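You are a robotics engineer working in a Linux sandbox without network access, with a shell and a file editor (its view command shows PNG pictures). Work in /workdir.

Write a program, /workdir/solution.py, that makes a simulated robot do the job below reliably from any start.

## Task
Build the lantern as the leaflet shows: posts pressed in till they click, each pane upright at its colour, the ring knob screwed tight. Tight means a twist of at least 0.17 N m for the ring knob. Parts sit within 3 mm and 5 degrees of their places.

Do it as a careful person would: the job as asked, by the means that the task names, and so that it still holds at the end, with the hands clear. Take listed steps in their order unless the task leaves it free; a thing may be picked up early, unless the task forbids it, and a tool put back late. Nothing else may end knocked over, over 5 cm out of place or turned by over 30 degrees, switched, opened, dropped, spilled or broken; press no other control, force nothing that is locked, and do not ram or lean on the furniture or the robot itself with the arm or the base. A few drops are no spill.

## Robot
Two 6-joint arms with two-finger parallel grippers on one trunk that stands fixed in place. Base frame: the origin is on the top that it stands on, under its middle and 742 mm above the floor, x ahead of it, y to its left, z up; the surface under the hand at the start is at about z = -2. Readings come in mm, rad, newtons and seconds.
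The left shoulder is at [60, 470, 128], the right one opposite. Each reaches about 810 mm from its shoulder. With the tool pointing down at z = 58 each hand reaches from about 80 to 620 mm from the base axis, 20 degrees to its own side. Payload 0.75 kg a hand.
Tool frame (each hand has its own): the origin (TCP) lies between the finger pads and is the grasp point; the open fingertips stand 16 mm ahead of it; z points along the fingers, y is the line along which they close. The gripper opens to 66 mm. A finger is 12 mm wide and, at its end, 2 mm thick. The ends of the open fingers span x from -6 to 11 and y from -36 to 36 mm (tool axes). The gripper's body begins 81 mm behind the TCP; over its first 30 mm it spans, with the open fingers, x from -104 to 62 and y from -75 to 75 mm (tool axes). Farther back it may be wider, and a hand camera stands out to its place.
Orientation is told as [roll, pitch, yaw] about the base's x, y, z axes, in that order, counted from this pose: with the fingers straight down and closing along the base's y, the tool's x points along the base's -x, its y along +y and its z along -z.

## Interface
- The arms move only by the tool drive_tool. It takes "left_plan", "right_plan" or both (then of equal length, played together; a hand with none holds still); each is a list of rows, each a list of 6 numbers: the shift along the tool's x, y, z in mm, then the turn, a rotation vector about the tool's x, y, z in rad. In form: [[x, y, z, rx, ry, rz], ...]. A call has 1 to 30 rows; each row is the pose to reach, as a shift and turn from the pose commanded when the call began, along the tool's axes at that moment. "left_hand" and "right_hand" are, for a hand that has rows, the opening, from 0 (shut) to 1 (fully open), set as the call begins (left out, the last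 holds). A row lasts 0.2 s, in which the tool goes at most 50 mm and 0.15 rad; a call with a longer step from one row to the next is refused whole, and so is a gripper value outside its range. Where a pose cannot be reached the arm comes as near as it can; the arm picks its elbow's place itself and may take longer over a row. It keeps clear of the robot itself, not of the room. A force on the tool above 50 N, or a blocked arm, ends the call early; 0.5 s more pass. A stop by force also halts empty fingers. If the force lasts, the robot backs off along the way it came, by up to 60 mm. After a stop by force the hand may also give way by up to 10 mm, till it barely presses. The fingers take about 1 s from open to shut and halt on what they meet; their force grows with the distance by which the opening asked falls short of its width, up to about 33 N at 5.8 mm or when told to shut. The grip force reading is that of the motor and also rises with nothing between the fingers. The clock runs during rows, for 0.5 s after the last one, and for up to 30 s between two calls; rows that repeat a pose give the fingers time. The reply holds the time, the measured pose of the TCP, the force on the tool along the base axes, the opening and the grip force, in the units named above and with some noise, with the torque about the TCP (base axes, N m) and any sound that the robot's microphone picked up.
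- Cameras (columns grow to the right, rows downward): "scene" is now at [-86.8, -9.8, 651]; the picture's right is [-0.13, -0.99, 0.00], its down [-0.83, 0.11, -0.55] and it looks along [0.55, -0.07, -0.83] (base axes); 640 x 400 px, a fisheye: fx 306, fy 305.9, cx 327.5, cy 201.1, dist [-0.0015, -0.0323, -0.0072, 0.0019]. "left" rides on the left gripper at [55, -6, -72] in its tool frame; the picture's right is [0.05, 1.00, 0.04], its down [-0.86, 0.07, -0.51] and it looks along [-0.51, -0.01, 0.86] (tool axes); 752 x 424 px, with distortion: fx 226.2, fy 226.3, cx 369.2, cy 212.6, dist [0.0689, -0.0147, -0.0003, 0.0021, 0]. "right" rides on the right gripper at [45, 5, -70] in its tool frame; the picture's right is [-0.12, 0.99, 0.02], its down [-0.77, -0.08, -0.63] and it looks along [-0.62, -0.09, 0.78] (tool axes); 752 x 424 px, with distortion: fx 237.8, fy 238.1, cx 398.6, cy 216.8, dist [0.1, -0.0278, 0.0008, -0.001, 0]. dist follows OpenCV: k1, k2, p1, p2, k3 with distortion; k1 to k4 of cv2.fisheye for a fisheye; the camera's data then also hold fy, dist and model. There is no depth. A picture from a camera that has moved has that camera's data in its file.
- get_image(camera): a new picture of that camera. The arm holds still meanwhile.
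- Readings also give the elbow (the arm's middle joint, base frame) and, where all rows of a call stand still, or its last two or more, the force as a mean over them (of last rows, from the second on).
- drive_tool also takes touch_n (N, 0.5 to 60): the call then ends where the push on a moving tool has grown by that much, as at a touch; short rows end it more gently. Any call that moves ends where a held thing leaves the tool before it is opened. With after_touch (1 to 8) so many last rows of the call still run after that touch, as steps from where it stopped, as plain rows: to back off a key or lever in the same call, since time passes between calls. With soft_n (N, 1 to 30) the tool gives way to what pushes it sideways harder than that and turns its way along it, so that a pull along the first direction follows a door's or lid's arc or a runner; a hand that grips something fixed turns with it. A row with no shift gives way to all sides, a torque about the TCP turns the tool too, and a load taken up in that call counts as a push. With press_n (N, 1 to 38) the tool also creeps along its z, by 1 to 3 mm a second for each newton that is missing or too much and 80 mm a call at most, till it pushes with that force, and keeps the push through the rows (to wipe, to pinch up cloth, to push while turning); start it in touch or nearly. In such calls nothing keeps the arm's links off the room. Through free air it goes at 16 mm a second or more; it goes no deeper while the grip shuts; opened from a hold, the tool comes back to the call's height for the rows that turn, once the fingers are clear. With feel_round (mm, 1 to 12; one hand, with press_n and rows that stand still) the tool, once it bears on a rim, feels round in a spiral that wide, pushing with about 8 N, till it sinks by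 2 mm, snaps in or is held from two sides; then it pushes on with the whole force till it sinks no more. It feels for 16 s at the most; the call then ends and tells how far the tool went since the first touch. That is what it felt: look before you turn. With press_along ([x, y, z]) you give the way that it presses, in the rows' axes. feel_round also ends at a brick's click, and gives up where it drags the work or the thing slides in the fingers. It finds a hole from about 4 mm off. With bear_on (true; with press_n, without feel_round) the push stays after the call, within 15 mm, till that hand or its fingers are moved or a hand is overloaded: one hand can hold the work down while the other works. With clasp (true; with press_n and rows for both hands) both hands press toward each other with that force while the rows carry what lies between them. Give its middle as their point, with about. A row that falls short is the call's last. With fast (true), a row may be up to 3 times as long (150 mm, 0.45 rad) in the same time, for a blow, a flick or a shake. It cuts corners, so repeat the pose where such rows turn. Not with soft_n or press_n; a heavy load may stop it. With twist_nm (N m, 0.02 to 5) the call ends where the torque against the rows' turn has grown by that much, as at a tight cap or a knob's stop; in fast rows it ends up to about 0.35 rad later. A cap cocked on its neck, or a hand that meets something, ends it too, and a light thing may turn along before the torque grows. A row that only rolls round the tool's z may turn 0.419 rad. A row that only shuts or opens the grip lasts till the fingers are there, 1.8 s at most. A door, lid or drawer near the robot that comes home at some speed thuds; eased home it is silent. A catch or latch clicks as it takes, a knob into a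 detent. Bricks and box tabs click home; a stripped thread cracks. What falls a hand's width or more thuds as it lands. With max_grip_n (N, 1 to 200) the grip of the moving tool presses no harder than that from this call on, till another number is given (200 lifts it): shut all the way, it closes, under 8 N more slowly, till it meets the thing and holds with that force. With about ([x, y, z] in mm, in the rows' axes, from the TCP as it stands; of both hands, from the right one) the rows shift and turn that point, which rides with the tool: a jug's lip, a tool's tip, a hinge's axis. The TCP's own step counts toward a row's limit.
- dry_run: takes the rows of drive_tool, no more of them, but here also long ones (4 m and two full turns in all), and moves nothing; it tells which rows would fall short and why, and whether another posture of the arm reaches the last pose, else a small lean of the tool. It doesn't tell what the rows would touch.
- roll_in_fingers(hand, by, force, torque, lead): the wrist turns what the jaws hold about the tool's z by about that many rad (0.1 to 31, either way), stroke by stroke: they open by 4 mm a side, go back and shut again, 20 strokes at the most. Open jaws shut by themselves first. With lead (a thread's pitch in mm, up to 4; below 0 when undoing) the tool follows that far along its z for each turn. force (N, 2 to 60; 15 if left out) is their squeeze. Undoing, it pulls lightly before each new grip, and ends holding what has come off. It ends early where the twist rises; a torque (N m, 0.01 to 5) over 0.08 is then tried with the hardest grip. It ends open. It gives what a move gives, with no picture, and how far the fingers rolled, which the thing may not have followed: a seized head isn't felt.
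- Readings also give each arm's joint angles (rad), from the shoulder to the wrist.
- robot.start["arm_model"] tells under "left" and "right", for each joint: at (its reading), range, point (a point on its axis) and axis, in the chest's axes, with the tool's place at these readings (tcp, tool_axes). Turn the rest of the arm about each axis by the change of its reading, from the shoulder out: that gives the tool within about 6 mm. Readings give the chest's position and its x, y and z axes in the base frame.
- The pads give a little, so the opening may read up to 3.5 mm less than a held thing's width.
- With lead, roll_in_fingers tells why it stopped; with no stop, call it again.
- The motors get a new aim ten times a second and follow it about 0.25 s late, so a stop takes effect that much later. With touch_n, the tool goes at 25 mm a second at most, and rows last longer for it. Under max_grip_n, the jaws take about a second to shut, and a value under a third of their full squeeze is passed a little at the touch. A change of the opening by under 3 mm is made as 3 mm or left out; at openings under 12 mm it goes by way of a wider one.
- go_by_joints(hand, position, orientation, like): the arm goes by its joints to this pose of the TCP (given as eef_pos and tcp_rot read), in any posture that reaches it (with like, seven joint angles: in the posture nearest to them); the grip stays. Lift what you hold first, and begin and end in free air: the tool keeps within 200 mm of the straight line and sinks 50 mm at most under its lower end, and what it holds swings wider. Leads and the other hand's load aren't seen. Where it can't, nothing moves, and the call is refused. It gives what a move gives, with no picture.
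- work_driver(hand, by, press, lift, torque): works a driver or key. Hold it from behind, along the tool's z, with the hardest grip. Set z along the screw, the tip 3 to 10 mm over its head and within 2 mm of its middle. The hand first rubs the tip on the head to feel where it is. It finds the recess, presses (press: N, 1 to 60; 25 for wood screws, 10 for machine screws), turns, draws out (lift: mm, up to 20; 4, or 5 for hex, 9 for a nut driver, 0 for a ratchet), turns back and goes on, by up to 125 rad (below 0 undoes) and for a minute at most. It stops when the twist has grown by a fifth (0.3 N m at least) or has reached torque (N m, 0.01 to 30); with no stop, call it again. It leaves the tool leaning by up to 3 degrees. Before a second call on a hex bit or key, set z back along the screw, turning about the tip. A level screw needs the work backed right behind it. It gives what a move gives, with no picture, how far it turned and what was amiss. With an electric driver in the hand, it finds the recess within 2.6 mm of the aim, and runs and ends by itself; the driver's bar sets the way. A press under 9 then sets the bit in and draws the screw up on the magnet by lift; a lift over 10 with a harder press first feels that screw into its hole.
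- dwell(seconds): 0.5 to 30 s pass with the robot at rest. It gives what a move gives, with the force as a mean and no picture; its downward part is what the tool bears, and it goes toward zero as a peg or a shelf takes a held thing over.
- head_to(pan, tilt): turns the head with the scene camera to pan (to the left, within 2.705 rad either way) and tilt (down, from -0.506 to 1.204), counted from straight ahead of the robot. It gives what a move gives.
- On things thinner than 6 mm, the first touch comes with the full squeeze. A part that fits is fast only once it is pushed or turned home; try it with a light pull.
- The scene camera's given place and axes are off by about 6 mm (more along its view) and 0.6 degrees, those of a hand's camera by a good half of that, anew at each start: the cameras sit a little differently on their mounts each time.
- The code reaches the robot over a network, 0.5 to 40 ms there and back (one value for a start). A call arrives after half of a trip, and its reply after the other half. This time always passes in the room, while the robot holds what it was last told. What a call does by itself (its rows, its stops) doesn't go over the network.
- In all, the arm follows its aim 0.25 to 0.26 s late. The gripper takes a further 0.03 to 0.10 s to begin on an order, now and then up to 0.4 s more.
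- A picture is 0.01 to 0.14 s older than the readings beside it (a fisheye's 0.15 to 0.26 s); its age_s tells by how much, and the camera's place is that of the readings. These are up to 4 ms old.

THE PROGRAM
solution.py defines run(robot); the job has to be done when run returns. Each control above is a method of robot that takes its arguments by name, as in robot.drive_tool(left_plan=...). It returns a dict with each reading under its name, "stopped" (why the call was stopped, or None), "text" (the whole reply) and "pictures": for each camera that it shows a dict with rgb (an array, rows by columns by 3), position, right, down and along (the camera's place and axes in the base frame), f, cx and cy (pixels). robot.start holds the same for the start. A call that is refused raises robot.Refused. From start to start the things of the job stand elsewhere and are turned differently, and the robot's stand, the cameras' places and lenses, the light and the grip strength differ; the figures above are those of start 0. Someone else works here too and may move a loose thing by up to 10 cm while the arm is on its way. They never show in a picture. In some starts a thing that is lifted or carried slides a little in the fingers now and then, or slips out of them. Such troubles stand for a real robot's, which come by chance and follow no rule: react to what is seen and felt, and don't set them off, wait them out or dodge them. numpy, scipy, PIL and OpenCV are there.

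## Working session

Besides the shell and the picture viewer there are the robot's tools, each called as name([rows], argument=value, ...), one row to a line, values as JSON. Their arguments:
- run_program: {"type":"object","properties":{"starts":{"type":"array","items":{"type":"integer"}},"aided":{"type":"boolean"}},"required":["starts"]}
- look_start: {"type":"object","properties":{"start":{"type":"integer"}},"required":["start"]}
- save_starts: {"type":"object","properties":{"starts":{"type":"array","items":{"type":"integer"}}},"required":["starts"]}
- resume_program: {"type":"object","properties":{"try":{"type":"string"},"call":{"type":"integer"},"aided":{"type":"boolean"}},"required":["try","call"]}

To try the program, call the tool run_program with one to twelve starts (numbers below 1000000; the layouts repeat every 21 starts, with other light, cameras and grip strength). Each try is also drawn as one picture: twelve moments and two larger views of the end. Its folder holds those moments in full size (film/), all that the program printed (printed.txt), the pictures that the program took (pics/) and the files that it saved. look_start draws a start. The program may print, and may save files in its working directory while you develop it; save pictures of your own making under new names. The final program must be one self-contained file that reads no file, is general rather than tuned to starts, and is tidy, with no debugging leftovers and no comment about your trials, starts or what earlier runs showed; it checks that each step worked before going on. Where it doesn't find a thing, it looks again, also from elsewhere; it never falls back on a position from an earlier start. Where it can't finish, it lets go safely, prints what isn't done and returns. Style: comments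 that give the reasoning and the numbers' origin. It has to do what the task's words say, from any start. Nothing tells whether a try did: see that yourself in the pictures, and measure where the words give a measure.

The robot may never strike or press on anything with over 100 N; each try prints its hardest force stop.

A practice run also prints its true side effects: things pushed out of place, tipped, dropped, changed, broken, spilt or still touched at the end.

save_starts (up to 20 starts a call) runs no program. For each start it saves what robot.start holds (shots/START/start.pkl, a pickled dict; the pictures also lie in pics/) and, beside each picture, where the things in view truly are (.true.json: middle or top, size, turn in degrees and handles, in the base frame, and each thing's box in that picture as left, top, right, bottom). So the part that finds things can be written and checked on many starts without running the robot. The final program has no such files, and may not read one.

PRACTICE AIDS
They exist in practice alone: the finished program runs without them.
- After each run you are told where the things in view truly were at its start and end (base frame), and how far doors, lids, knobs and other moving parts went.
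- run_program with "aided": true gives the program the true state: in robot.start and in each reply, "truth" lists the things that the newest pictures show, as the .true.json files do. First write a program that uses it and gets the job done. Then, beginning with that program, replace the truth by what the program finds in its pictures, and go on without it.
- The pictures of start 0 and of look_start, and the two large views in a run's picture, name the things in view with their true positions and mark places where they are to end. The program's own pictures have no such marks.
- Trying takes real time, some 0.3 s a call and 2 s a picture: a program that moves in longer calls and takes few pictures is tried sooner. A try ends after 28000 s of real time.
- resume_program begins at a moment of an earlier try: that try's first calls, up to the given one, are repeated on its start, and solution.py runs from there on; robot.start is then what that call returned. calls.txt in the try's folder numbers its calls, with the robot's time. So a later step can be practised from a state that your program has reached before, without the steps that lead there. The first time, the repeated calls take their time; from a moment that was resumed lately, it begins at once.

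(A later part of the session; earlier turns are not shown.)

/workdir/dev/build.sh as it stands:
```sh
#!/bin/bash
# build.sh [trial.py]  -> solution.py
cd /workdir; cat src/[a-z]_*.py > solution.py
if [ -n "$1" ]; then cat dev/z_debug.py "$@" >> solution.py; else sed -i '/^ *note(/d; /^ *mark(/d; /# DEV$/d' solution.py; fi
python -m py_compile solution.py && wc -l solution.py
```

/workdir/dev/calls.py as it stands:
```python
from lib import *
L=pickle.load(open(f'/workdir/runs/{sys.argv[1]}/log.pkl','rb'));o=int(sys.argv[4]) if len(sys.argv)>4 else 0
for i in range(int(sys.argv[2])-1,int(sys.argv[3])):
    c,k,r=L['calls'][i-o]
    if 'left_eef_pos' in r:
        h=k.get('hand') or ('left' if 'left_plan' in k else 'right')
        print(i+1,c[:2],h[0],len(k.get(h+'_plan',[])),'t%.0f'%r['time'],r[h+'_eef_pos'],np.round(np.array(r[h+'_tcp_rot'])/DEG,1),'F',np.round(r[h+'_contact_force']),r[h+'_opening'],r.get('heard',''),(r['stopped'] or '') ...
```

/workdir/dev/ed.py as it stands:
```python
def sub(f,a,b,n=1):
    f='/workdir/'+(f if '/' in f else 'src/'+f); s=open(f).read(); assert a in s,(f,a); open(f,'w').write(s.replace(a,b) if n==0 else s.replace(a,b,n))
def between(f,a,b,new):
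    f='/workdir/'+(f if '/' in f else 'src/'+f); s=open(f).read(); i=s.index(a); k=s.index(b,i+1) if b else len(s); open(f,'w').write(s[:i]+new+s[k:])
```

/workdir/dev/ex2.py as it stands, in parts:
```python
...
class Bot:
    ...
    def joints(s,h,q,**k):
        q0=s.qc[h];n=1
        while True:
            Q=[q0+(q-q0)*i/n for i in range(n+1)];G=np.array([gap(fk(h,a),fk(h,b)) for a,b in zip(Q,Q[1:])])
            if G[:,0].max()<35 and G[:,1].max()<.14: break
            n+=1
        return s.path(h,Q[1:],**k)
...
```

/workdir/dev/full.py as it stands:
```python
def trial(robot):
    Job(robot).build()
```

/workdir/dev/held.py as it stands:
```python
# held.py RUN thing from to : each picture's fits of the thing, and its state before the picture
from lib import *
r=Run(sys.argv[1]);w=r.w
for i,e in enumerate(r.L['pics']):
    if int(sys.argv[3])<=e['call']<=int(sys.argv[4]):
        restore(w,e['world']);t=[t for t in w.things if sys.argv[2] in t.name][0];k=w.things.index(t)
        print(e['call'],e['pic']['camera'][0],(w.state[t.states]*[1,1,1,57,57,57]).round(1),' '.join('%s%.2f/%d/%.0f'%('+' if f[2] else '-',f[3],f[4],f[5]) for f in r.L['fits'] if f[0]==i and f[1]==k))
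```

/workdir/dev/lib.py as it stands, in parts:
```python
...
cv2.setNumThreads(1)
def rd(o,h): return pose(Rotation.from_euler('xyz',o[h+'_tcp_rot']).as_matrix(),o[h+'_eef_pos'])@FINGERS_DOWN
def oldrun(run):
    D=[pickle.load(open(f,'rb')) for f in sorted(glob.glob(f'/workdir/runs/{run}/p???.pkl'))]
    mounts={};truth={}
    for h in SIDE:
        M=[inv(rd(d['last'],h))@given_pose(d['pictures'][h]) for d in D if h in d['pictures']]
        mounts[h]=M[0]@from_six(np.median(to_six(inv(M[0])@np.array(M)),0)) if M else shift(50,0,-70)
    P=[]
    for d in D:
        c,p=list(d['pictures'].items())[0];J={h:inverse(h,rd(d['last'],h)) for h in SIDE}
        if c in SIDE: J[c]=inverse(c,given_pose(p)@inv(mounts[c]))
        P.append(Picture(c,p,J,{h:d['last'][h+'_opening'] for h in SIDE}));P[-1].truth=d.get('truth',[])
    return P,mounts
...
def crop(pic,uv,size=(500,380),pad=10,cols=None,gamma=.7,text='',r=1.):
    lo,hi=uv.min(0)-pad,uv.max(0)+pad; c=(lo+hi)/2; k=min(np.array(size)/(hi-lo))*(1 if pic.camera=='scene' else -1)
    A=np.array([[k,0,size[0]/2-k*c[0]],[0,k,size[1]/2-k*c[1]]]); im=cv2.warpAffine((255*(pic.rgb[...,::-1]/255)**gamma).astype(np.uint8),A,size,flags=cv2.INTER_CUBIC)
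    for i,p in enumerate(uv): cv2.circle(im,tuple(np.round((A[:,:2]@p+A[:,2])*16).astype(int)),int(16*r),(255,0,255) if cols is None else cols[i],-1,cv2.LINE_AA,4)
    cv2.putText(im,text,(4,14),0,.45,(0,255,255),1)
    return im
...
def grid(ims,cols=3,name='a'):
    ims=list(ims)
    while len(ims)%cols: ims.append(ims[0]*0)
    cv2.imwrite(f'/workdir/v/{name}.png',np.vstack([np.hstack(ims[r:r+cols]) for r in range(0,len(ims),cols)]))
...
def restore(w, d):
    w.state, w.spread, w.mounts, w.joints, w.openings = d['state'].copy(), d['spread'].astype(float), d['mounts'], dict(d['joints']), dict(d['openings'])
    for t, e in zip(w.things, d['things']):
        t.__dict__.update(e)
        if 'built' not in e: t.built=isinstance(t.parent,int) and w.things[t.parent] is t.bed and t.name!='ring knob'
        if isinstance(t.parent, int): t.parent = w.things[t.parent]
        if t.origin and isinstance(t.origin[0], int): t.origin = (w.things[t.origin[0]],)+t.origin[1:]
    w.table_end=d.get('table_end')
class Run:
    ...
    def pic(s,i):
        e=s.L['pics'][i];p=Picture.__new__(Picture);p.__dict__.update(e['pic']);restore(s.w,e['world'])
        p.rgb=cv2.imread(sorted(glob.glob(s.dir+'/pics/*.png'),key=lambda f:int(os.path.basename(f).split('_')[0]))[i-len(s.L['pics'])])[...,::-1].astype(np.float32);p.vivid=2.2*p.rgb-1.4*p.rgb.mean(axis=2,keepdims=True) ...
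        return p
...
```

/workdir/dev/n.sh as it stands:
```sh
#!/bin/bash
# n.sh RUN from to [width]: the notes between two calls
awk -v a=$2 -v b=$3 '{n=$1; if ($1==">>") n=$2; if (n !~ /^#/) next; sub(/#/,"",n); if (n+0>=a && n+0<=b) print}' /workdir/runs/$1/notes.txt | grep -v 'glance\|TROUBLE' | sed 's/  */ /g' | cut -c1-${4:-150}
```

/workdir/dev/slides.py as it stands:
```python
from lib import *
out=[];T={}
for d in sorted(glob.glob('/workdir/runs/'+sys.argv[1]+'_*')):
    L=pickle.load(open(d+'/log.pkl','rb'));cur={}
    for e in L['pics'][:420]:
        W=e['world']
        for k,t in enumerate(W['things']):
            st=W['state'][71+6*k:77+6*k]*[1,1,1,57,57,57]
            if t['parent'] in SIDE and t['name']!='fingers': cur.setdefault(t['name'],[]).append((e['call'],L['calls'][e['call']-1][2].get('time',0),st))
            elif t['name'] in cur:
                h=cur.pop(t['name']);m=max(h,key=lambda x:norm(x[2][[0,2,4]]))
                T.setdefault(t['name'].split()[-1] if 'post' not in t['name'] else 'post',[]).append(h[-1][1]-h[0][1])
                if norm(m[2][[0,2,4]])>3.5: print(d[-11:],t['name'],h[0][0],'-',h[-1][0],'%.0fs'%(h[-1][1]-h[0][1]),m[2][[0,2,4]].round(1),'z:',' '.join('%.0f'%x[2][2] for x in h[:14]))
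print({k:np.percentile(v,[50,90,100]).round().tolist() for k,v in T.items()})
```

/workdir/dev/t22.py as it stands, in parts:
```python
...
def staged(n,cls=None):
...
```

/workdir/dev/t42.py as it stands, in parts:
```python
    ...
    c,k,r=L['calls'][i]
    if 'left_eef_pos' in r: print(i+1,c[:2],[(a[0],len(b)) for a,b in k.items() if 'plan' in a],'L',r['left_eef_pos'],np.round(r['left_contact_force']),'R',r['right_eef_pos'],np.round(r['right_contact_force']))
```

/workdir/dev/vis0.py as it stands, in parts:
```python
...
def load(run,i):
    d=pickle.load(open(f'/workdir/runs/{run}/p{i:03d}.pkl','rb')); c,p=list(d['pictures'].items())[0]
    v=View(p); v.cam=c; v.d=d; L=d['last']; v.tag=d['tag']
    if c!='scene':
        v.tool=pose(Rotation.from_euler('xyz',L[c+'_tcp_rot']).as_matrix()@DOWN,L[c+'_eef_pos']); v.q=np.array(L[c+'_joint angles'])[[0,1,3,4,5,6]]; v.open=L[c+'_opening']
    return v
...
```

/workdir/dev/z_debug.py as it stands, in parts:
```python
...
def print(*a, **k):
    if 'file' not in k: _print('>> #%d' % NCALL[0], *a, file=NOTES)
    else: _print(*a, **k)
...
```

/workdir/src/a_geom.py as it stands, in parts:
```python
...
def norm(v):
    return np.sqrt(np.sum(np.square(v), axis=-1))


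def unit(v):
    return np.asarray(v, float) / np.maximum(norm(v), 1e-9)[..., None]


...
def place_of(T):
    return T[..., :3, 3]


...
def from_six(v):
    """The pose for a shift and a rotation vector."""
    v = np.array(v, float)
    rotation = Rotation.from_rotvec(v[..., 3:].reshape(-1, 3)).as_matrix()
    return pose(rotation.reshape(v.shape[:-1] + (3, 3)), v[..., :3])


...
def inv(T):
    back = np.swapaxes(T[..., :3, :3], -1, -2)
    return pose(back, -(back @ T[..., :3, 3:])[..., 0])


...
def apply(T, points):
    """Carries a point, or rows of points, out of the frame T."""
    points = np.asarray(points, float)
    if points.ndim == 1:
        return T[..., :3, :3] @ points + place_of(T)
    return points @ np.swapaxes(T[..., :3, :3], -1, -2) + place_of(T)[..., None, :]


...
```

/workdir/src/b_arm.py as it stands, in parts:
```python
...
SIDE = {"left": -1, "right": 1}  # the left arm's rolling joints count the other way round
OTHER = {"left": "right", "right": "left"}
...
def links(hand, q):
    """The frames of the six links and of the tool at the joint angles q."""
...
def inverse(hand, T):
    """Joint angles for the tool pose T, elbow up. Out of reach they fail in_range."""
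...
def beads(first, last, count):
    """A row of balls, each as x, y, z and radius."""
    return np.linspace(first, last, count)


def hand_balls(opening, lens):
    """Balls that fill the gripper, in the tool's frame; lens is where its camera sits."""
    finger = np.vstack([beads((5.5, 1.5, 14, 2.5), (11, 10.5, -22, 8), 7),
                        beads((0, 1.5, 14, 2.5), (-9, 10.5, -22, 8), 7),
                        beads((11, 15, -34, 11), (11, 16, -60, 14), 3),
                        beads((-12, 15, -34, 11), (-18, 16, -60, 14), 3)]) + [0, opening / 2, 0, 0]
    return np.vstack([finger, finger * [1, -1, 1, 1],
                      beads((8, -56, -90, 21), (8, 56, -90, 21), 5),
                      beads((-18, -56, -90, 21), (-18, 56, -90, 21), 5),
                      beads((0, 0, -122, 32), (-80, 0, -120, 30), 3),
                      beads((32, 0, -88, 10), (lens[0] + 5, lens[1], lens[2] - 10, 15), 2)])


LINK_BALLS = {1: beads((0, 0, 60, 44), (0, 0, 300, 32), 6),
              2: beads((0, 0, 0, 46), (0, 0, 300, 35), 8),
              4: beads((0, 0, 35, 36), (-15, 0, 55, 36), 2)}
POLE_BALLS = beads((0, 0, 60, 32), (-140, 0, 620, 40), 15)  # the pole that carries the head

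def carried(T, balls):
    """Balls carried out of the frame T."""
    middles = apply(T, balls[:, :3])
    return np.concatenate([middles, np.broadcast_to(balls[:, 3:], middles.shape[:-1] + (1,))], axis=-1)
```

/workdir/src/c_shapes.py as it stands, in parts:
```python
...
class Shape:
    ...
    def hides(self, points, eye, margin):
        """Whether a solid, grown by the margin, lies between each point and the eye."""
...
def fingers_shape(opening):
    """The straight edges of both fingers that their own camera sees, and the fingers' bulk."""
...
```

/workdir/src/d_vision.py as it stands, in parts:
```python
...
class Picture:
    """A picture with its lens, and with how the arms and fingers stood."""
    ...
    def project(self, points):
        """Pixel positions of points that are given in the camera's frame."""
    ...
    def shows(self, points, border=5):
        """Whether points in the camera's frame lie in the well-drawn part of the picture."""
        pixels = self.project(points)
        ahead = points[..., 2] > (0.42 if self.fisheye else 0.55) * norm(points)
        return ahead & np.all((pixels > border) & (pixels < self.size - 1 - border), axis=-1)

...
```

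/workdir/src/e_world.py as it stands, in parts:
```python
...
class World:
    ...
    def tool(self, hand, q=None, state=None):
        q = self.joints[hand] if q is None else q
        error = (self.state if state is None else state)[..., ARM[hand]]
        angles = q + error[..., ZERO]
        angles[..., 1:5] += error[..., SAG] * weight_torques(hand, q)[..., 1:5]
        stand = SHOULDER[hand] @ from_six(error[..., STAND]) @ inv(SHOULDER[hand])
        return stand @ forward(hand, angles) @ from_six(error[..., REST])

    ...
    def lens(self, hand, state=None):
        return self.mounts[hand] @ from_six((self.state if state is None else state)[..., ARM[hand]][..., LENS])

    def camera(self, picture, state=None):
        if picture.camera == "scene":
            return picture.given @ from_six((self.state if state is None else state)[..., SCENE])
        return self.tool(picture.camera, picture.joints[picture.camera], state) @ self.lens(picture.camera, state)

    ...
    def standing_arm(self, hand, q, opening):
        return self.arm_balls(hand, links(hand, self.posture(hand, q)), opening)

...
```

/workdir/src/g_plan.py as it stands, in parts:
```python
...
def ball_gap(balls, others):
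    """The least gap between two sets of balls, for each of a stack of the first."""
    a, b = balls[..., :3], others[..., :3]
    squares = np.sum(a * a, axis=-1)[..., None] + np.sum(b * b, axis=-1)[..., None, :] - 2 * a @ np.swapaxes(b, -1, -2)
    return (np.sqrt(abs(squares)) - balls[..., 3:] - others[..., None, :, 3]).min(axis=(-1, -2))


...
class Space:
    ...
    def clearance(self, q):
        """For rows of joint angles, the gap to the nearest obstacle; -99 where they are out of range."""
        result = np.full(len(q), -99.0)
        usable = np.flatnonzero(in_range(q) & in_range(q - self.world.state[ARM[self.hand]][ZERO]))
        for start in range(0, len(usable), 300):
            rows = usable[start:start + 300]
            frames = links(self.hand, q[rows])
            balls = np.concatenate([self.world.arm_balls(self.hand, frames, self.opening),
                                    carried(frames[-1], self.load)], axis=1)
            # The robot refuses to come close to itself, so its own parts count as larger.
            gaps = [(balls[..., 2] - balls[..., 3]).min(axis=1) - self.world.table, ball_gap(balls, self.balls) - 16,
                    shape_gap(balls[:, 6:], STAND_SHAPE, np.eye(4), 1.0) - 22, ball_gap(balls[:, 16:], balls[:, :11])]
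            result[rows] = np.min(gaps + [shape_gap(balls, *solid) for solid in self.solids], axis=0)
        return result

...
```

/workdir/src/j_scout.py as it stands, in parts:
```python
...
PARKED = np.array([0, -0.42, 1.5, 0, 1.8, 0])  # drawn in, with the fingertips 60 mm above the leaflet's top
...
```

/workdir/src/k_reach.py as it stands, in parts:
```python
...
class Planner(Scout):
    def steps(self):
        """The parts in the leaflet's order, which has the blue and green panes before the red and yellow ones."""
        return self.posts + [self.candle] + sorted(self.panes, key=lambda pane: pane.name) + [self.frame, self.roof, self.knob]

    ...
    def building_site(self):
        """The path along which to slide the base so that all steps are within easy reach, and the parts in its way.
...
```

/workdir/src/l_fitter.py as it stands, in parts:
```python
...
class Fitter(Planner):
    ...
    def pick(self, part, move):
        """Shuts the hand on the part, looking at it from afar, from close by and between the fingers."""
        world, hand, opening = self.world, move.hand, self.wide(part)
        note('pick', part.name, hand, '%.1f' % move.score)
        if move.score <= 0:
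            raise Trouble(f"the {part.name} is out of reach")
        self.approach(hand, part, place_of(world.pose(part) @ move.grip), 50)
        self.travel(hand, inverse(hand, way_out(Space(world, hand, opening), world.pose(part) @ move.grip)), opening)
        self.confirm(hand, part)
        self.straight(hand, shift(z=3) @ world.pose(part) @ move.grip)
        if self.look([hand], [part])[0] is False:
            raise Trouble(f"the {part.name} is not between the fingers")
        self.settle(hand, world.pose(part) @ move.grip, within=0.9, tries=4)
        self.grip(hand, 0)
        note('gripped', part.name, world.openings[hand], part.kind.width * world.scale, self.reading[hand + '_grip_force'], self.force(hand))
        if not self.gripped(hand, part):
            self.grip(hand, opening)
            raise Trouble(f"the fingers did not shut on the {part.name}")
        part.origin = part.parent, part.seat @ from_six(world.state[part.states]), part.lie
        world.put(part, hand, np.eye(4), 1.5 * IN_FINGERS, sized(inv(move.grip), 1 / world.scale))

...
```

```bash
cd /workdir/dev; cat > t44.py <<'E'
from lib import *
C=[]
for run in ('025_start64','025_start75','025_start76','025_start80'):
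    r=Run(run);w=r.w
    for i,e in enumerate(r.L['pics']):
        h=e['pic']['camera']
        if h=='scene' or i<25: continue
        restore(w,e['world']);p=Picture.__new__(Picture);p.__dict__.update(e['pic']);o=OTHER[h];T=inv(w.camera(p))@w.tool(o)
        P=np.array([[-140,0,-130.],[0,0,-60],[-60,0,-190]])
        if p.shows(apply(T,P),10).all() and not fingers_shape(66.).hides(apply(inv(w.tool(h))@w.tool(o),P),place_of(w.lens(h)),1).any():
            eye=place_of(inv(T))-[-60,0,-120];C.append((norm(eye)/abs(unit(eye)[1])**2,run,i))
ims=[]
C.sort();sel=[]
for c in C:
    if all(c[1]!=s[1] or abs(c[2]-s[2])>14 for s in sel): sel.append(c)
for _,run,i in sel[:3]:
    r=Run(run);w=r.w;p=r.pic(i);o=OTHER[p.camera];B=carried(inv(w.camera(p)),w.standing_arm(o,None,w.openings[o]));B=B[[12,13,14,15,56,60,61,65,66,67,68,69,70]];uv=[]
    for b in B:
        u=unit(np.cross(b[:3],[0,1,0]));v=unit(np.cross(b[:3],u));a=np.linspace(0,6.28,24)[:,None];uv.append(p.project(b[:3]+b[3]*(np.cos(a)*u+np.sin(a)*v)))
    ims.append(crop(p,np.clip(np.vstack(uv),0,p.size),pad=40,gamma=.5))
grid(ims)
E
python t44.py
```

```text
(no output)
```

View /workdir/v/a.png

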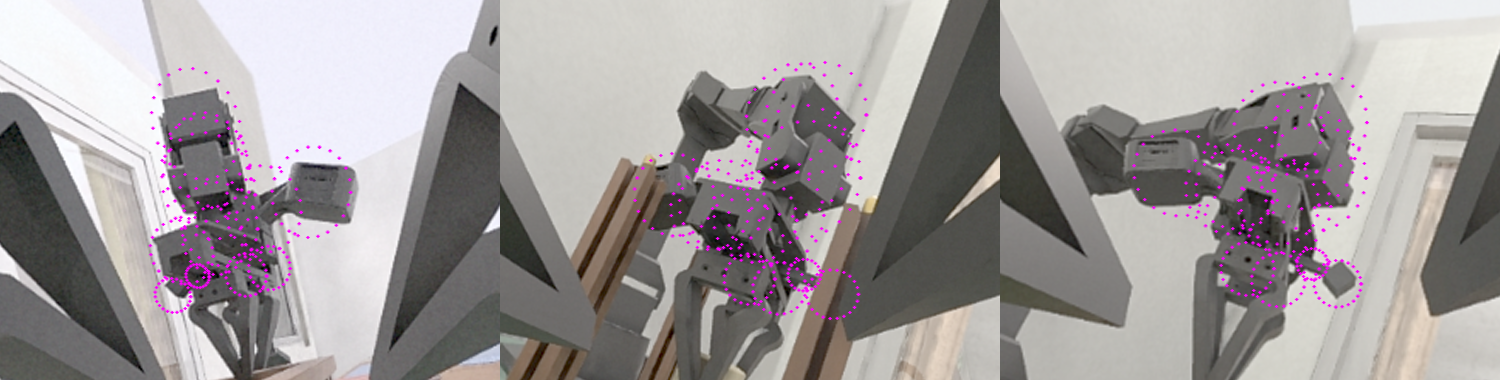

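```bash
cd /workdir/dev; python held.py 025_start64 roof 677 703 | cut -c1-80; python slides.py 025 | cut -c1-75; cat > t45.py <<'E'
from lib import *
# jumps of a gripping hand that was not commanded
for d in sorted(glob.glob('/workdir/runs/02[345]_*')):
    L=pickle.load(open(d+'/log.pkl','rb'));last=None
    for i,(c,k,r) in enumerate(L['calls'][:1100]):
        if 'left_eef_pos' not in r: continue
        for h in SIDE:
            if last and h+'_plan' not in k and k.get('hand')!=h:
                dp=np.subtract(r[h+'_eef_pos'],last[h+'_eef_pos']);df=np.subtract(r[h+'_contact_force'],last[h+'_contact_force'])
                if r[h+'_grip_force']>20 and (norm(dp)>1.5 or norm(df)>14): print(d[-11:],i+1,h,dp.round(1),df.round(),r[h+'_opening'])
        last=r
E
python t45.py | head -20
```

```text
677 r [ 0.5 -0.8 -0.3 -0.2  0.   0. ] 
680 l [ 0.5 -0.8 -0.3 -0.2  0.   0. ] +0.88/74/3
684 l [-0.9  0.5 -0.3 -0.1  0.1  0.7] -0.53/73/3 +0.88/72/17
689 l [-0.9 -0.   2.1 -0.5 -0.4 -0.7] +0.96/93/1
691 l [-0.3  0.5  2.  -0.4 -0.3 -1.3] +0.92/39/4
696 l [ 0.1 -0.3  2.1 -0.5 -0.4 -1.2] +0.98/47/3
698 l [-1.4  0.6  2.  -0.3 -0.3  0.1] +0.94/64/17
701 r [ 0.2 -0.4  0.9 -0.2 -0.1  0. ] 
025_start69 red pane 417 - 441 0s [-5.6  2.  -0.5] z: 0 -1 2 2 -1 -1 -1 -1 
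025_start75 post 1 67 - 86 0s [ 1.9  1.7 -4.4] z: 0 1 2 2 2 2 2 2 1 1
025_start76 post 1 86 - 126 0s [-3.2  4.  -2.4] z: 0 4 4 4 4 4 4 4 4 4 4 4 
025_start76 red pane 464 - 499 0s [ 1.6  3.7 -0.1] z: 0 3 4 4 3 3 3 3 3 3 3
025_start77 red pane 443 - 483 0s [-7.8 -1.3 -0.4] z: 0 -1 -1 -1 -1 -1 -2 -
025_start79 post 1 107 - 125 0s [ 3.1 -2.4  0.5] z: 0 -2 -2 -2 -2 -2 -2 -2 
025_start80 yellow pane 415 - 434 0s [ 2.1  1.4 -2.7] z: 0 1 1 1 1 1 1 1 1 
025_start81 post 3 173 - 194 0s [ 1.2  3.3 -0.1] z: 0 3 3 3 3 3 3 3 3 3
025_start81 post 4 216 - 236 0s [-1.1  3.2  1.4] z: 0 2 3 3 3 3 3 3 3 3
025_start81 blue pane 295 - 320 0s [1.8 3.5 1.1] z: 0 0 2 2 3 3 4 4 3 3
025_start81 green pane 340 - 364 0s [0.1 5.1 2.6] z: 0 3 5 5 4 4 3 3 3 3
025_start81 red pane 385 - 406 0s [1.5 2.2 2.4] z: 0 2 2 2 2 2 2 2 2 2
025_start83 yellow pane 512 - 537 0s [ 2.6 -2.9 -0.5] z: 0 1 1 1 -2 -2 -1 -
{'post': [0.0, 0.0, 0.0], 'candle': [0.0, 0.0, 0.0], 'pane': [0.0, 0.0, 0.0
025_start64 681 right [ 0.9 -1.2  3.3] [ 2.  4. -1.] 0.0
025_start69 787 right [-0.6 -0.4  2.3] [-2. -3. -7.] 0.0
```

```bash
cd /workdir/dev; cat > t46.py <<'E'
from lib import *
# least modelled gap between the arms in each call, against how far the idle hand moved
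out=[]
for d in sorted(glob.glob('/workdir/runs/02[45]_*')):
    L=pickle.load(open(d+'/log.pkl','rb'));last=None
    for i,(c,k,r) in enumerate(L['calls'][:1100]):
        if 'left_eef_pos' not in r: continue
        for h in SIDE:
            if last and h+'_plan' in k:
                o=OTHER[h];rows=rd(last,h)@from_six(np.array(k[h+'_plan']))
                def B(hand,T):
                    f=links(hand,inverse(hand,T));return np.concatenate([carried(f[l],b) for l,b in LINK_BALLS.items()]+[carried(f[-1],hand_balls(r[hand+'_opening'],[50,0,-70]))],axis=-2)
                g=np.nanmin(ball_gap(B(h,rows),B(o,rd(last,o))));dp=np.subtract(r[o+'_eef_pos'],last[o+'_eef_pos'])
                out.append((g,norm(dp),d[-11:],i+1,r[o+'_grip_force']>20,'itself' in r['text'] or 'out of reach' in r['text']))
        last=r
G=np.array([o[:2] for o in out])
for lo,hi in ((0,40),(40,50),(50,55),(55,60),(60,70),(70,90),(90,999)):
    s=(G[:,0]>=lo)&(G[:,0]<hi);print(lo,hi,s.sum(),np.sort(G[s,1])[-4:])
print([(round(o[0]),round(o[1],1),)+o[2:] for o in out if o[1]>.8 or o[5]])
E
python t46.py | sed 's/np.float64//g'; ./n.sh 025_start69 778 797 100 | grep -v miss;  python calls.py 025_start69 783 792
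```

```text
0 40 162 [0.14 0.14 0.22 1.82]
40 50 277 [0.14 0.14 0.2  3.62]
50 55 145 [0.14 0.42 0.94 2.41]
55 60 128 [0.14 0.14 0.14 0.22]
60 70 263 [0.14 0.14 0.14 0.17]
70 90 403 [0.2  0.22 0.24 0.3 ]
90 999 6910 [1.27 1.27 1.45 1.93]
[(40, (1.8), '024_start65', 398, False, False), (437, (1.5), '024_start67', 463, False, False), (447, (1.9), '024_start67', 790, False, False), (572, (1.3), '024_start73', 785, False, False), (51, (0.9), '024_start74', 571, False, False), (41, (3.6), '025_start64', 681, True, False), (50, (2.4), '025_start69', 787, True, False), (478, (1.0), '025_start76', 199, False, False), (387, (1.2), '025_start80', 501, True, False), (342, (0.9), '025_start80', 568, False, False), (476, (0.9), '025_start81', 413, False, False), (464, (1.3), '025_start86', 708, False, False)]
 #779 twist 0.29 0.182 [ 1.7 -1.6 20.9] 0.1 
 #780 twist 0.32 0.197 [ 0. -0.7 21.9] 0.1 
 #781 twist 0.37 0.218 [ 0.5 -0.8 21.5] 0.1 
 #782 twist 0.42 0.239 [ 1.4 2.4 25.4] 0.1 
 #783 twist 0.5 0.254 [-0.4 -5.4 20. ] 0.3 
>> #783 the ring knob took a twist of 0.50 N m, as the wrist reads it
>> #790 the roof is 0.9 mm off the base's axis
 #793 knob [[-0.45 0.07 -0.04]] 65.75761866218825 [138.1 -63.95 252.07] 155.04085260256826
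 #794 MARK tight t=1545 cpu=200
>> #797 The lantern is built.
783 dr r 3 t1522 [129.4, -53.9, 293.7] [ 2.2 -2.2 65.6] F [-0. -5. 20.] 0.3  
784 dr r 6 t1524 [129.2, -53.8, 293.9] [ 2.2 -2.3 66.2] F [2. 9. 8.] 0.1  
786 dr l 2 t1525 [300.2, 472.4, 376.3] [ -1.3 -14.2   5.3] F [-2.  0. -3.] 66.0  
787 dr l 22 t1530 [75.3, 77.7, 236.9] [  4.2 -33.6 -88.2] F [ 0. -2.  4.] 66.0  
789 dr l 26 t1538 [254.2, 7.2, 124.3] [ -20.5  -47.6 -132.6] F [-8. 10.  1.] 66.0  
791 dr r 6 t1540 [128.5, -54.1, 296.1] [ 2.4 -2.7 66.2] F [ 1.  1. -2.] 0.0  
792 dr r 2 t1542 [129.0, -53.6, 294.7] [ 2.4 -2.7 66.2] F [1. 6. 2.] 58.5  
```

```bash
cd /workdir/dev; cat > t47.py <<'E'
from lib import *
names=['upper']*6+['fore']*8+['wrist']*2+['finger']*40+['rail']*10+['motor','motor2','box']+['cam']*2
from collections import Counter
cnt={}
for d in sorted(glob.glob('/workdir/runs/02[345]_*')):
    L=pickle.load(open(d+'/log.pkl','rb'));last=None
    for i,(c,k,r) in enumerate(L['calls'][:1100]):
        if 'left_eef_pos' not in r: continue
        for h in SIDE:
            if last and h+'_plan' in k:
                o=OTHER[h];rows=rd(last,h)@from_six(np.array(k[h+'_plan']))
                if norm(place_of(rows)-last[o+'_eef_pos']).min()>330: continue
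                def B(hand,T):
                    f=links(hand,inverse(hand,T));return np.concatenate([carried(f[l],b) for l,b in LINK_BALLS.items()]+[carried(f[-1],hand_balls(r[hand+'_opening'],[50,0,-70]))],axis=-2)
                A,R=B(h,rows),B(o,rd(last,o));D=np.nanmin(norm(A[:,:,None,:3]-R[:,:3])-A[:,:,3:]-R[:,3],axis=0);dp=np.subtract(r[o+'_eef_pos'],last[o+'_eef_pos'])
                P={}
                for a,b in zip(*np.where(D<66)): P[names[a],names[b]]=min(P.get((names[a],names[b]),99),round(D[a,b]))
                if norm(dp)>.8 and P: print(d[-11:],i+1,dp.round(1),sorted(P.items(),key=lambda x:x[1])[:5])
                elif P:
                    for key,v in P.items(): cnt.setdefault(tuple(sorted(key)),[]).append(v)
        last=r
print({'-'.join(k):sorted(v)[:3] for k,v in cnt.items() if 'motor2' not in k})
E
python t47.py | tr -d "'"
```

```text
024_start65 398 [ 0.2  0.2 -1.8] [((rail, finger), 40), ((rail, rail), 51), ((cam, box), 53), ((rail, box), 65)]
024_start74 571 [-0.2 -0.2  0.9] [((box, rail), 51)]
025_start64 681 [ 0.9 -1.2  3.3] [((rail, box), 41), ((box, rail), 55), ((finger, box), 63)]
025_start69 787 [-0.6 -0.4  2.3] [((box, rail), 50), ((box, box), 53)]
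{box-finger: [20, 21, 27], box-fore: [29, 29, 34], box-wrist: [33, 34, 37], finger-finger: [18, 22, 26], finger-rail: [21, 24, 25], box-rail: [0, 17, 17], rail-rail: [25, 27, 29], box-box: [18, 19, 20], box-motor: [54, 54, 55], box-cam: [28, 32, 35], cam-rail: [42, 50, 51], cam-finger: [39, 39, 39], rail-wrist: [49, 51, 51], finger-wrist: [31, 32, 52], fore-rail: [42, 54, 58], finger-motor: [55, 60, 66], motor-rail: [56, 66], fore-fore: [54, 54, 55], finger-fore: [25, 48, 48], fore-wrist: [61], cam-wrist: [59]}
```

```bash
cd /workdir/dev; sed -i 's/P=np.array(\[\[-140,0,-130.\],\[0,0,-60\],\[-60,0,-190\]\])/P=np.array([[0,120,-95.],[0,0,-60],[0,-120,-95]])/; s/eye=place_of(inv(T))-\[-60,0,-120\];C.append((norm(eye)\/abs(unit(eye)\[1\])\*\*2,run,i))/eye=place_of(inv(T))-[0,0,-95];C.append((norm(eye)\/(1-abs(unit(eye)[1]))+999*(w.openings[o]>8),run,i))/; s/pad=40/pad=30/; s/B=B\[\[12,13,14,15,/B=B[[/' t44.py; python t44.py
```

```text
(no output)
```

View /workdir/v/a.png

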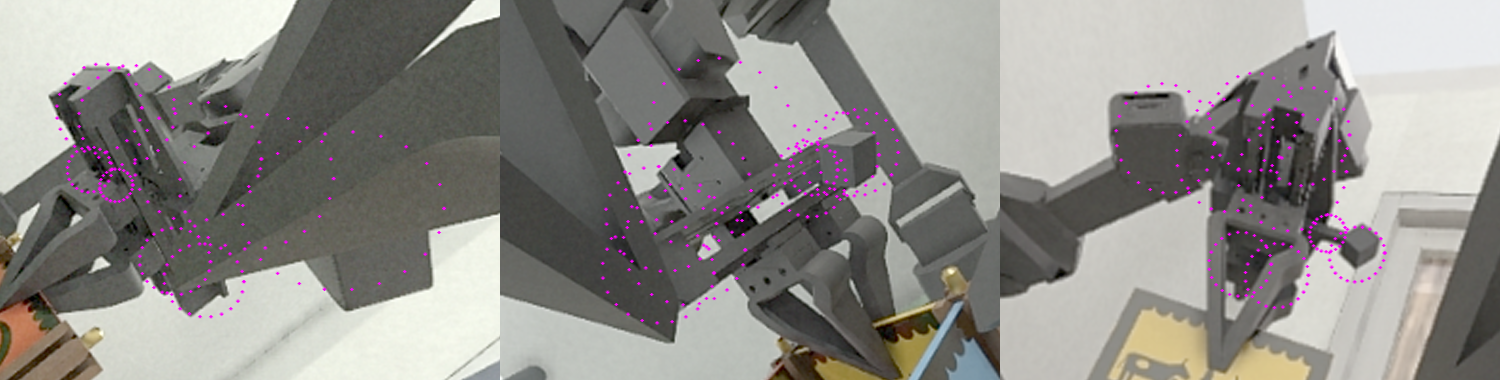

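```bash
cd /workdir/dev; cat > e_tmp.py <<'E'
from ed import *
sub('b_arm.py',"""                      beads((0, 0, -122, 32), (-80, 0, -120, 30), 3),
""","""                      beads((-5, -54, -112, 30), (-5, 54, -112, 30), 4),
                      beads((0, 0, -122, 32), (-40, 0, -122, 31), 2),
                      beads((-85, -8, -129, 37), (-85, 8, -129, 37), 2),
""")
sub('g_plan.py',"ball_gap(balls, self.balls) - 16,","ball_gap(balls, self.balls) - 22,")
sub('b_arm.py',"POLE_BALLS = beads((0, 0, 60, 32), (-140, 0, 620, 40), 15)","POLE_BALLS = beads((0, 0, 60, 26), (-140, 0, 620, 34), 15)")
E
python e_tmp.py; cat > sites.py <<'E'
import sys
from t22 import *
import lib
for n in map(int,sys.argv[1:]):
    J=staged(n,Job)
    if not all(t.known for t in J.steps()): print(n,'-',end=' | ');continue
    lib.note=lambda *a: print(n,'%.1f'%a[1],end=' | ',flush=True)
    for h in SIDE: J.world.joints[h]=PARKED
    J.building_site()
E
(timeout 550 python sites.py 1 3 6 8 10 12 14 16 18 20 > /tmp/a.txt 2>&1 & timeout 550 python sites.py 0 2 4 5 7 9 11 13 15 17 19 > /tmp/b.txt 2>&1; wait); cat /tmp/a.txt /tmp/b.txt | tail -5; ./build.sh dev/full.py
```

```text
1 0.8 | 3 0.4 | 6 51.4 | 8 2.2 | 10 52.8 | 12 0.8 | 14 3.7 | 16 1.0 | 18 2.8 | 20 1.2 | 0 0.8 | 2 - | 4 2.0 | 5 0.0 | 7 1.5 | 9 4.3 | 11 1.8 | 13 2.1 | 15 1.9 | 17 0.8 | 19 1.2 | 2442 solution.py
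```

```bash
cd /workdir; ls src dev; wc -l src/*; cat src/b_arm.py
```

```text
dev:
build.sh
calls.py
crop.py
e_tmp.py
ed.py
ex2.py
ex3.py
exlib.py
fake.py
full.py
geom0.py
held.py
lib.py
mont.py
n.sh
pin.py
rest.py
resume.sh
runfake.py
show.py
sites.py
slides.py
sum.sh
t1.py
t10.py
t11.py
t12.py
t13.py
t14.py
t15.py
t16.py
t17.py
t18.py
t19.py
t2.py
t20.py
t21.py
t22.py
t23.py
t24.py
t25.py
t26.py
t27.py
t28.py
t29.py
t3.py
t30.py
t31.py
t32.py
t33.py
t34.py
t35.py
t36.py
t37.py
t38.py
t39.py
t4.py
t40.py
t41.py
t42.py
t43.py
t44.py
t45.py
t46.py
t47.py
t5.py
t6.py
t7.py
t8.py
t9.py
track.py
trial1.py
trial2.py
vis0.py
z_debug.py

src:
a_geom.py
b_arm.py
c_shapes.py
d_vision.py
e_world.py
f_find.py
g_plan.py
h_motion.py
i_kit.py
j_scout.py
k_reach.py
l_fitter.py
m_job.py
   107 src/a_geom.py
    89 src/b_arm.py
   261 src/c_shapes.py
    79 src/d_vision.py
   312 src/e_world.py
   132 src/f_find.py
   169 src/g_plan.py
   168 src/h_motion.py
    60 src/i_kit.py
   216 src/j_scout.py
   204 src/k_reach.py
   285 src/l_fitter.py
   301 src/m_job.py
  2383 total
# ----------------------------------------------------------------------------
# The arms. The link lengths are those of robot.start["arm_model"].
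# ----------------------------------------------------------------------------

SIDE = {"left": -1, "right": 1}  # the left arm's rolling joints count the other way round
OTHER = {"left": "right", "right": "left"}
SHOULDER = {hand: shift(60, -470 * side, 128) for hand, side in SIDE.items()}
ELBOW_OFFSET, LINK, HAND_LENGTH = 59.55, 300.0, 199.75
FINGERS_DOWN = pose(np.diag([-1.0, 1.0, -1.0]))
FULL_OPENING, FINGERTIP = 66.0, 16.3

# The joints' ranges less a margin. The elbow is never quite stretched, and the wrist stays
# bent to one side: where it is straight, its two rolling joints would have to whirl round.
LOWEST = np.array([-2.2, -0.8, 0.45, -2.2, 0.25, -2.95])
HIGHEST = np.array([2.4, 1.15, 2.9, 2.2, 2.12, 2.95])


def links(hand, q):
    """The frames of the six links and of the tool at the joint angles q."""
    q, side = np.moveaxis(np.asarray(q, float), -1, 0), SIDE[hand]
    steps = [SHOULDER[hand] @ turn(z=side * q[0]), turn(y=q[1]),
             from_six(vector(ELBOW_OFFSET, 0, LINK, 0, q[2], 0)), standing(0, 0, LINK, side * q[3]),
             turn(y=q[4]), turn(z=side * q[5]), shift(z=HAND_LENGTH)]
    return list(itertools.accumulate(steps, np.matmul))


def forward(hand, q):
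    return links(hand, q)[-1]


def inverse(hand, T):
    """Joint angles for the tool pose T, elbow up. Out of reach they fail in_range."""
    side = SIDE[hand]
    x, y, z = np.moveaxis(apply(T, [0, 0, -HAND_LENGTH]) - place_of(SHOULDER[hand]), -1, 0)
    upper, kink = np.hypot(ELBOW_OFFSET, LINK), np.arctan2(ELBOW_OFFSET, LINK)
    bend = np.arccos(np.clip((x * x + y * y + z * z - upper ** 2 - LINK ** 2) / (2 * upper * LINK), -1, 1))
    lean = np.arctan2(np.hypot(x, y), z) - np.arctan2(LINK * np.sin(bend), upper + LINK * np.cos(bend))
    waist = np.arctan2(y, x)
    W = inv(turn(z=waist) @ turn(y=lean + bend)) @ T
    return vector(side * waist, lean - kink, bend + kink, side * np.arctan2(W[..., 1, 2], W[..., 0, 2]),
                  tilt_of(W), side * np.arctan2(W[..., 2, 1], -W[..., 2, 0]))


def leeway(q):
    """How far the tightest joint is from the end of its range."""
    return np.minimum(q - LOWEST, HIGHEST - q).min(axis=-1)


def in_range(q):
    return leeway(q) > 0


def aimed(yaw=0.0, pitch=0.0, roll=0.0):
    """A tool orientation: fingers down, swung up by pitch toward the heading yaw, then rolled."""
    return turn(z=yaw) @ turn(y=-np.asarray(pitch)) @ FINGERS_DOWN @ turn(z=roll)


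def beads(first, last, count):
    """A row of balls, each as x, y, z and radius."""
    return np.linspace(first, last, count)


def hand_balls(opening, lens):
    """Balls that fill the gripper, in the tool's frame; lens is where its camera sits."""
    finger = np.vstack([beads((5.5, 1.5, 14, 2.5), (11, 10.5, -22, 8), 7),
                        beads((0, 1.5, 14, 2.5), (-9, 10.5, -22, 8), 7),
                        beads((11, 15, -34, 11), (11, 16, -60, 14), 3),
                        beads((-12, 15, -34, 11), (-18, 16, -60, 14), 3)]) + [0, opening / 2, 0, 0]
    return np.vstack([finger, finger * [1, -1, 1, 1],
                      beads((8, -56, -90, 21), (8, 56, -90, 21), 5),
                      beads((-18, -56, -90, 21), (-18, 56, -90, 21), 5),
                      beads((-5, -54, -112, 30), (-5, 54, -112, 30), 4),
                      beads((0, 0, -122, 32), (-40, 0, -122, 31), 2),
                      beads((-85, -8, -129, 37), (-85, 8, -129, 37), 2),
                      beads((32, 0, -88, 10), (lens[0] + 5, lens[1], lens[2] - 10, 15), 2)])


LINK_BALLS = {1: beads((0, 0, 60, 44), (0, 0, 300, 32), 6),
              2: beads((0, 0, 0, 46), (0, 0, 300, 35), 8),
              4: beads((0, 0, 35, 36), (-15, 0, 55, 36), 2)}
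POLE_BALLS = beads((0, 0, 60, 26), (-140, 0, 620, 34), 15)  # the pole that carries the head


def carried(T, balls):
    """Balls carried out of the frame T."""
    middles = apply(T, balls[:, :3])
    return np.concatenate([middles, np.broadcast_to(balls[:, 3:], middles.shape[:-1] + (1,))], axis=-1)
```

```bash
cd /workdir; cat src/g_plan.py; cat dev/sites.py; cat dev/build.sh
```

```text
# ----------------------------------------------------------------------------
# Free space, ways through it, and places to look from
# ----------------------------------------------------------------------------


class Trouble(Exception):
    """A step cannot go on as planned."""


class Missing(Trouble):
    def __init__(self, thing):
        super().__init__(f"the {thing.name} is not where it was")
        self.thing = thing


STAND_SHAPE, ROOM_SHAPE = stand_shape(), room_shape()


def shape_balls(shape, scale):
    """A thing in the hand collides as its edges do."""
    return np.vstack([np.c_[shape.points, abs(shape.radii)][::3], np.pad(shape.corners[::2], ((0, 0), (0, 1)))]) * scale


def ball_gap(balls, others):
    """The least gap between two sets of balls, for each of a stack of the first."""
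    a, b = balls[..., :3], others[..., :3]
    squares = np.sum(a * a, axis=-1)[..., None] + np.sum(b * b, axis=-1)[..., None, :] - 2 * a @ np.swapaxes(b, -1, -2)
    return (np.sqrt(abs(squares)) - balls[..., 3:] - others[..., None, :, 3]).min(axis=(-1, -2))


def shape_gap(balls, shape, T, scale):
    """The least gap between a shape at T and each of a stack of sets of balls."""
    points, radii = apply(inv(T), balls[..., :3]) / scale, balls[..., 3]
    gaps = np.maximum(shape.corners.min(axis=0) - points, points - shape.corners.max(axis=0)).max(axis=-1)
    near = gaps < radii + 40
    gaps[near] = shape.distance(points[near])
    return (gaps * scale - radii).min(axis=-1)


class Space:
    """The room that one arm has, as things and the other arm stand now."""

    def __init__(self, world, hand, opening=None, ignore=(), loaded=True, alone=False):
        self.world, self.hand = world, hand
        self.opening = world.openings[hand] if opening is None else opening
        things = [t for t in world.known() if t not in ignore and t.parent not in ((hand, OTHER[hand]) if alone else (hand,))]
        self.solids = [(t.shape, world.pose(t), world.size(t)) for t in things]
        if world.table_end is not None:
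            self.solids.append((ROOM_SHAPE, world.table_end, 1.0))
        self.balls = POLE_BALLS
        if not alone:
            self.balls = np.vstack([POLE_BALLS, world.standing_arm(OTHER[hand], None, world.openings[OTHER[hand]])])
        self.load, held = np.zeros((0, 4)), world.held(hand)
        if held and loaded:
            self.load = carried(inv(world.tool(hand)) @ world.pose(held), shape_balls(held.shape, world.scale))

    def clearance(self, q):
        """For rows of joint angles, the gap to the nearest obstacle; -99 where they are out of range."""
        result = np.full(len(q), -99.0)
        usable = np.flatnonzero(in_range(q) & in_range(q - self.world.state[ARM[self.hand]][ZERO]))
        for start in range(0, len(usable), 300):
            rows = usable[start:start + 300]
            frames = links(self.hand, q[rows])
            balls = np.concatenate([self.world.arm_balls(self.hand, frames, self.opening),
                                    carried(frames[-1], self.load)], axis=1)
            # The robot refuses to come close to itself, so its own parts count as larger.
            gaps = [(balls[..., 2] - balls[..., 3]).min(axis=1) - self.world.table, ball_gap(balls, self.balls) - 22,
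                    shape_gap(balls[:, 6:], STAND_SHAPE, np.eye(4), 1.0) - 22, ball_gap(balls[:, 16:], balls[:, :11])]
            result[rows] = np.min(gaps + [shape_gap(balls, *solid) for solid in self.solids], axis=0)
        return result

    def room(self, poses):
        """The clearance for any stack of tool poses."""
        return self.clearance(inverse(self.hand, poses).reshape(-1, 6)).reshape(poses.shape[:-2])

    def between(self, a, b, step):
        """Joint angles from a to b, so close that the tool goes at most a step (and 0.11 rad) from one to the next."""
        tools = forward(self.hand, np.linspace(a, b, 9))
        distances, angles = gap(tools[:-1], tools[1:])
        return np.linspace(a, b, 2 + int(8 * max(distances.max() / step, angles.max() / min(step / 150, 0.11))))

    def route(self, goal):
        """Corner points of a free way to the goal: the shortest path through random postures.

        Legs are checked only once they are on that path. The way keeps as wide a margin as can
        be had, except near its ends.
        """
        start = np.clip(self.world.posture(self.hand), LOWEST + 0.001, HIGHEST - 0.001)
        ends = np.array([start, goal])
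        tools, room = forward(self.hand, ends), self.clearance(ends)
        lifted = inverse(self.hand, shift(z=np.array([[40], [90], [150], [220]])) @ tools).reshape(-1, 6)
        drawn_in = inverse(self.hand, tools @ shift(z=np.array([[-50], [-120]]))).reshape(-1, 6)
        mixed = start + RANDOM.uniform(-0.2, 1.2, (500, 1)).clip(0, 1) * (goal - start)
        mixed += RANDOM.normal((0, -0.3, 0, 0, 0, 0), (0.25, 0.3, 0.4, 0.3, 0.35, 0.4), (500, 6)) * RANDOM.uniform(0.2, 1.5, (500, 1))
        nodes = np.vstack([lifted, drawn_in, mixed])
        spare = self.clearance(nodes)

        def free(a, b, margin):
            q = self.between(a, b, 12)
            distances, angles = gap(tools[:, None], forward(self.hand, q))
            needed = np.minimum(margin, (room[:, None] - 1.5 + 0.15 * (distances + 60 * angles)).min(axis=0))
            return np.all(self.clearance(q) >= needed)

        for margin in (35, 18, 8):
            points = np.vstack([ends, nodes[spare > margin][:120]])
            cost = norm((points[:, None] - points) * [450, 450, 350, 150, 200, 100]) + 30
            passed = set()
            for _ in range(150):
                before = dijkstra(cost, indices=0, return_predecessors=True)[1]
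                if before[1] < 0:
                    break
                path = [1]
                while path[0]:
                    path.insert(0, before[path[0]])
                for leg in set(zip(path, path[1:])) - passed:
                    if not free(points[leg[0]], points[leg[1]], margin):
                        cost[leg] = cost[leg[::-1]] = np.inf
                        cost[[node for node in leg if node > 1]] += 25  # its other legs are likely blocked too
                        break
                    passed.add(leg)
                else:
                    return points[path]
        raise Trouble(f"no free way for the {self.hand} arm")


def sharpness(world, things, focus, radius, hand, picture, tools):
    """For each tool pose and each thing, how well the hand's camera would fix the thing's place near the focus.

    A visible edge tells the place across the plane through it and the eye, the better the nearer it is.
    """
    cameras = tools @ world.lens(hand)
    eyes, fingers = place_of(cameras)[:, None], fingers_shape(world.openings[hand])
    other_arm = world.standing_arm(OTHER[hand], None, world.openings[OTHER[hand]])
    poses = {thing: world.pose(thing) for thing in world.known()}
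    result = []
    for thing in things:
        points = apply(poses[thing], thing.shape.points * world.scale)
        weights = np.exp(-0.5 * (norm(points - focus) / radius) ** 2) + 1e-9
        chosen = np.searchsorted(np.cumsum(weights), np.linspace(0.01, 0.99, 40) * weights.sum())
        points, ways = points[chosen], thing.shape.ways[chosen] @ poses[thing][:3, :3].T
        seen = picture.shows(apply(inv(cameras), points), 15) & ~behind_balls(points, eyes, other_arm, 3)
        seen &= ~fingers.hides(apply(inv(tools), points), place_of(world.lens(hand)), 2)
        for other, T in poses.items():
            size = world.size(other)
            hidden = other.shape.hides(apply(inv(T), points) / size, apply(inv(T), eyes) / size, -0.2 if other is thing else 1)
            seen &= ~hidden | (other is thing) & (thing.shape.radii[chosen] != 0)
        across = np.cross(ways, unit(points - eyes)) * (seen * 150 / np.maximum(norm(points - eyes), 100))[..., None]
        result.append(np.swapaxes(across, 1, 2) @ across / 40)
    return np.array(result)


def viewpoints(space, things, focus, radius, picture, already=0.0):
    """Joint angles from which to look at the things round the focus, best first, each with its sharpness."""
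    world, hand, count = space.world, space.hand, 6000
    sight = aimed(RANDOM.uniform(-np.pi, np.pi, count), RANDOM.uniform(0, 95 * DEG, count), RANDOM.normal(0, 0.8, count))
    # The focus is to show beyond the fingertips or between them.
    tools = sight @ turn(x=RANDOM.normal(0, 0.2, count)) @ turn(y=RANDOM.uniform(8 * DEG, 45 * DEG, count))
    distance = 90 + RANDOM.exponential(50 + radius / 2, (count, 1))
    tools[:, :3, 3] = focus - distance * sight[:, :3, 2] - apply(tools, place_of(world.lens(hand)))
    tools = tools[leeway(inverse(hand, tools)) > 0.05][:1500]
    tools = tools[space.room(tools) > 22][:200]
    if not len(tools):
        raise Trouble(f"the {hand} camera has nowhere to look from")
    q, gained = inverse(hand, tools), sharpness(world, things, focus, radius, hand, picture, tools)
    blur = np.sqrt(np.trace(np.linalg.inv(gained + already + 0.01 * np.eye(3)), axis1=-1, axis2=-2)).mean(axis=0)
    order = np.argsort(blur * (1 + 0.02 * norm(q - world.joints[hand])))
    return [(q[i], gained[:, i:i + 1]) for i in order[:4]]


import sys
from t22 import *
import lib
for n in map(int,sys.argv[1:]):
    J=staged(n,Job)
    if not all(t.known for t in J.steps()): print(n,'-',end=' | ');continue
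    lib.note=lambda *a: print(n,'%.1f'%a[1],end=' | ',flush=True)
    for h in SIDE: J.world.joints[h]=PARKED
    J.building_site()
#!/bin/bash
# build.sh [trial.py]  -> solution.py
cd /workdir; cat src/[a-z]_*.py > solution.py
if [ -n "$1" ]; then cat dev/z_debug.py "$@" >> solution.py; else sed -i '/^ *note(/d; /^ *mark(/d; /# DEV$/d' solution.py; fi
python -m py_compile solution.py && wc -l solution.py
```

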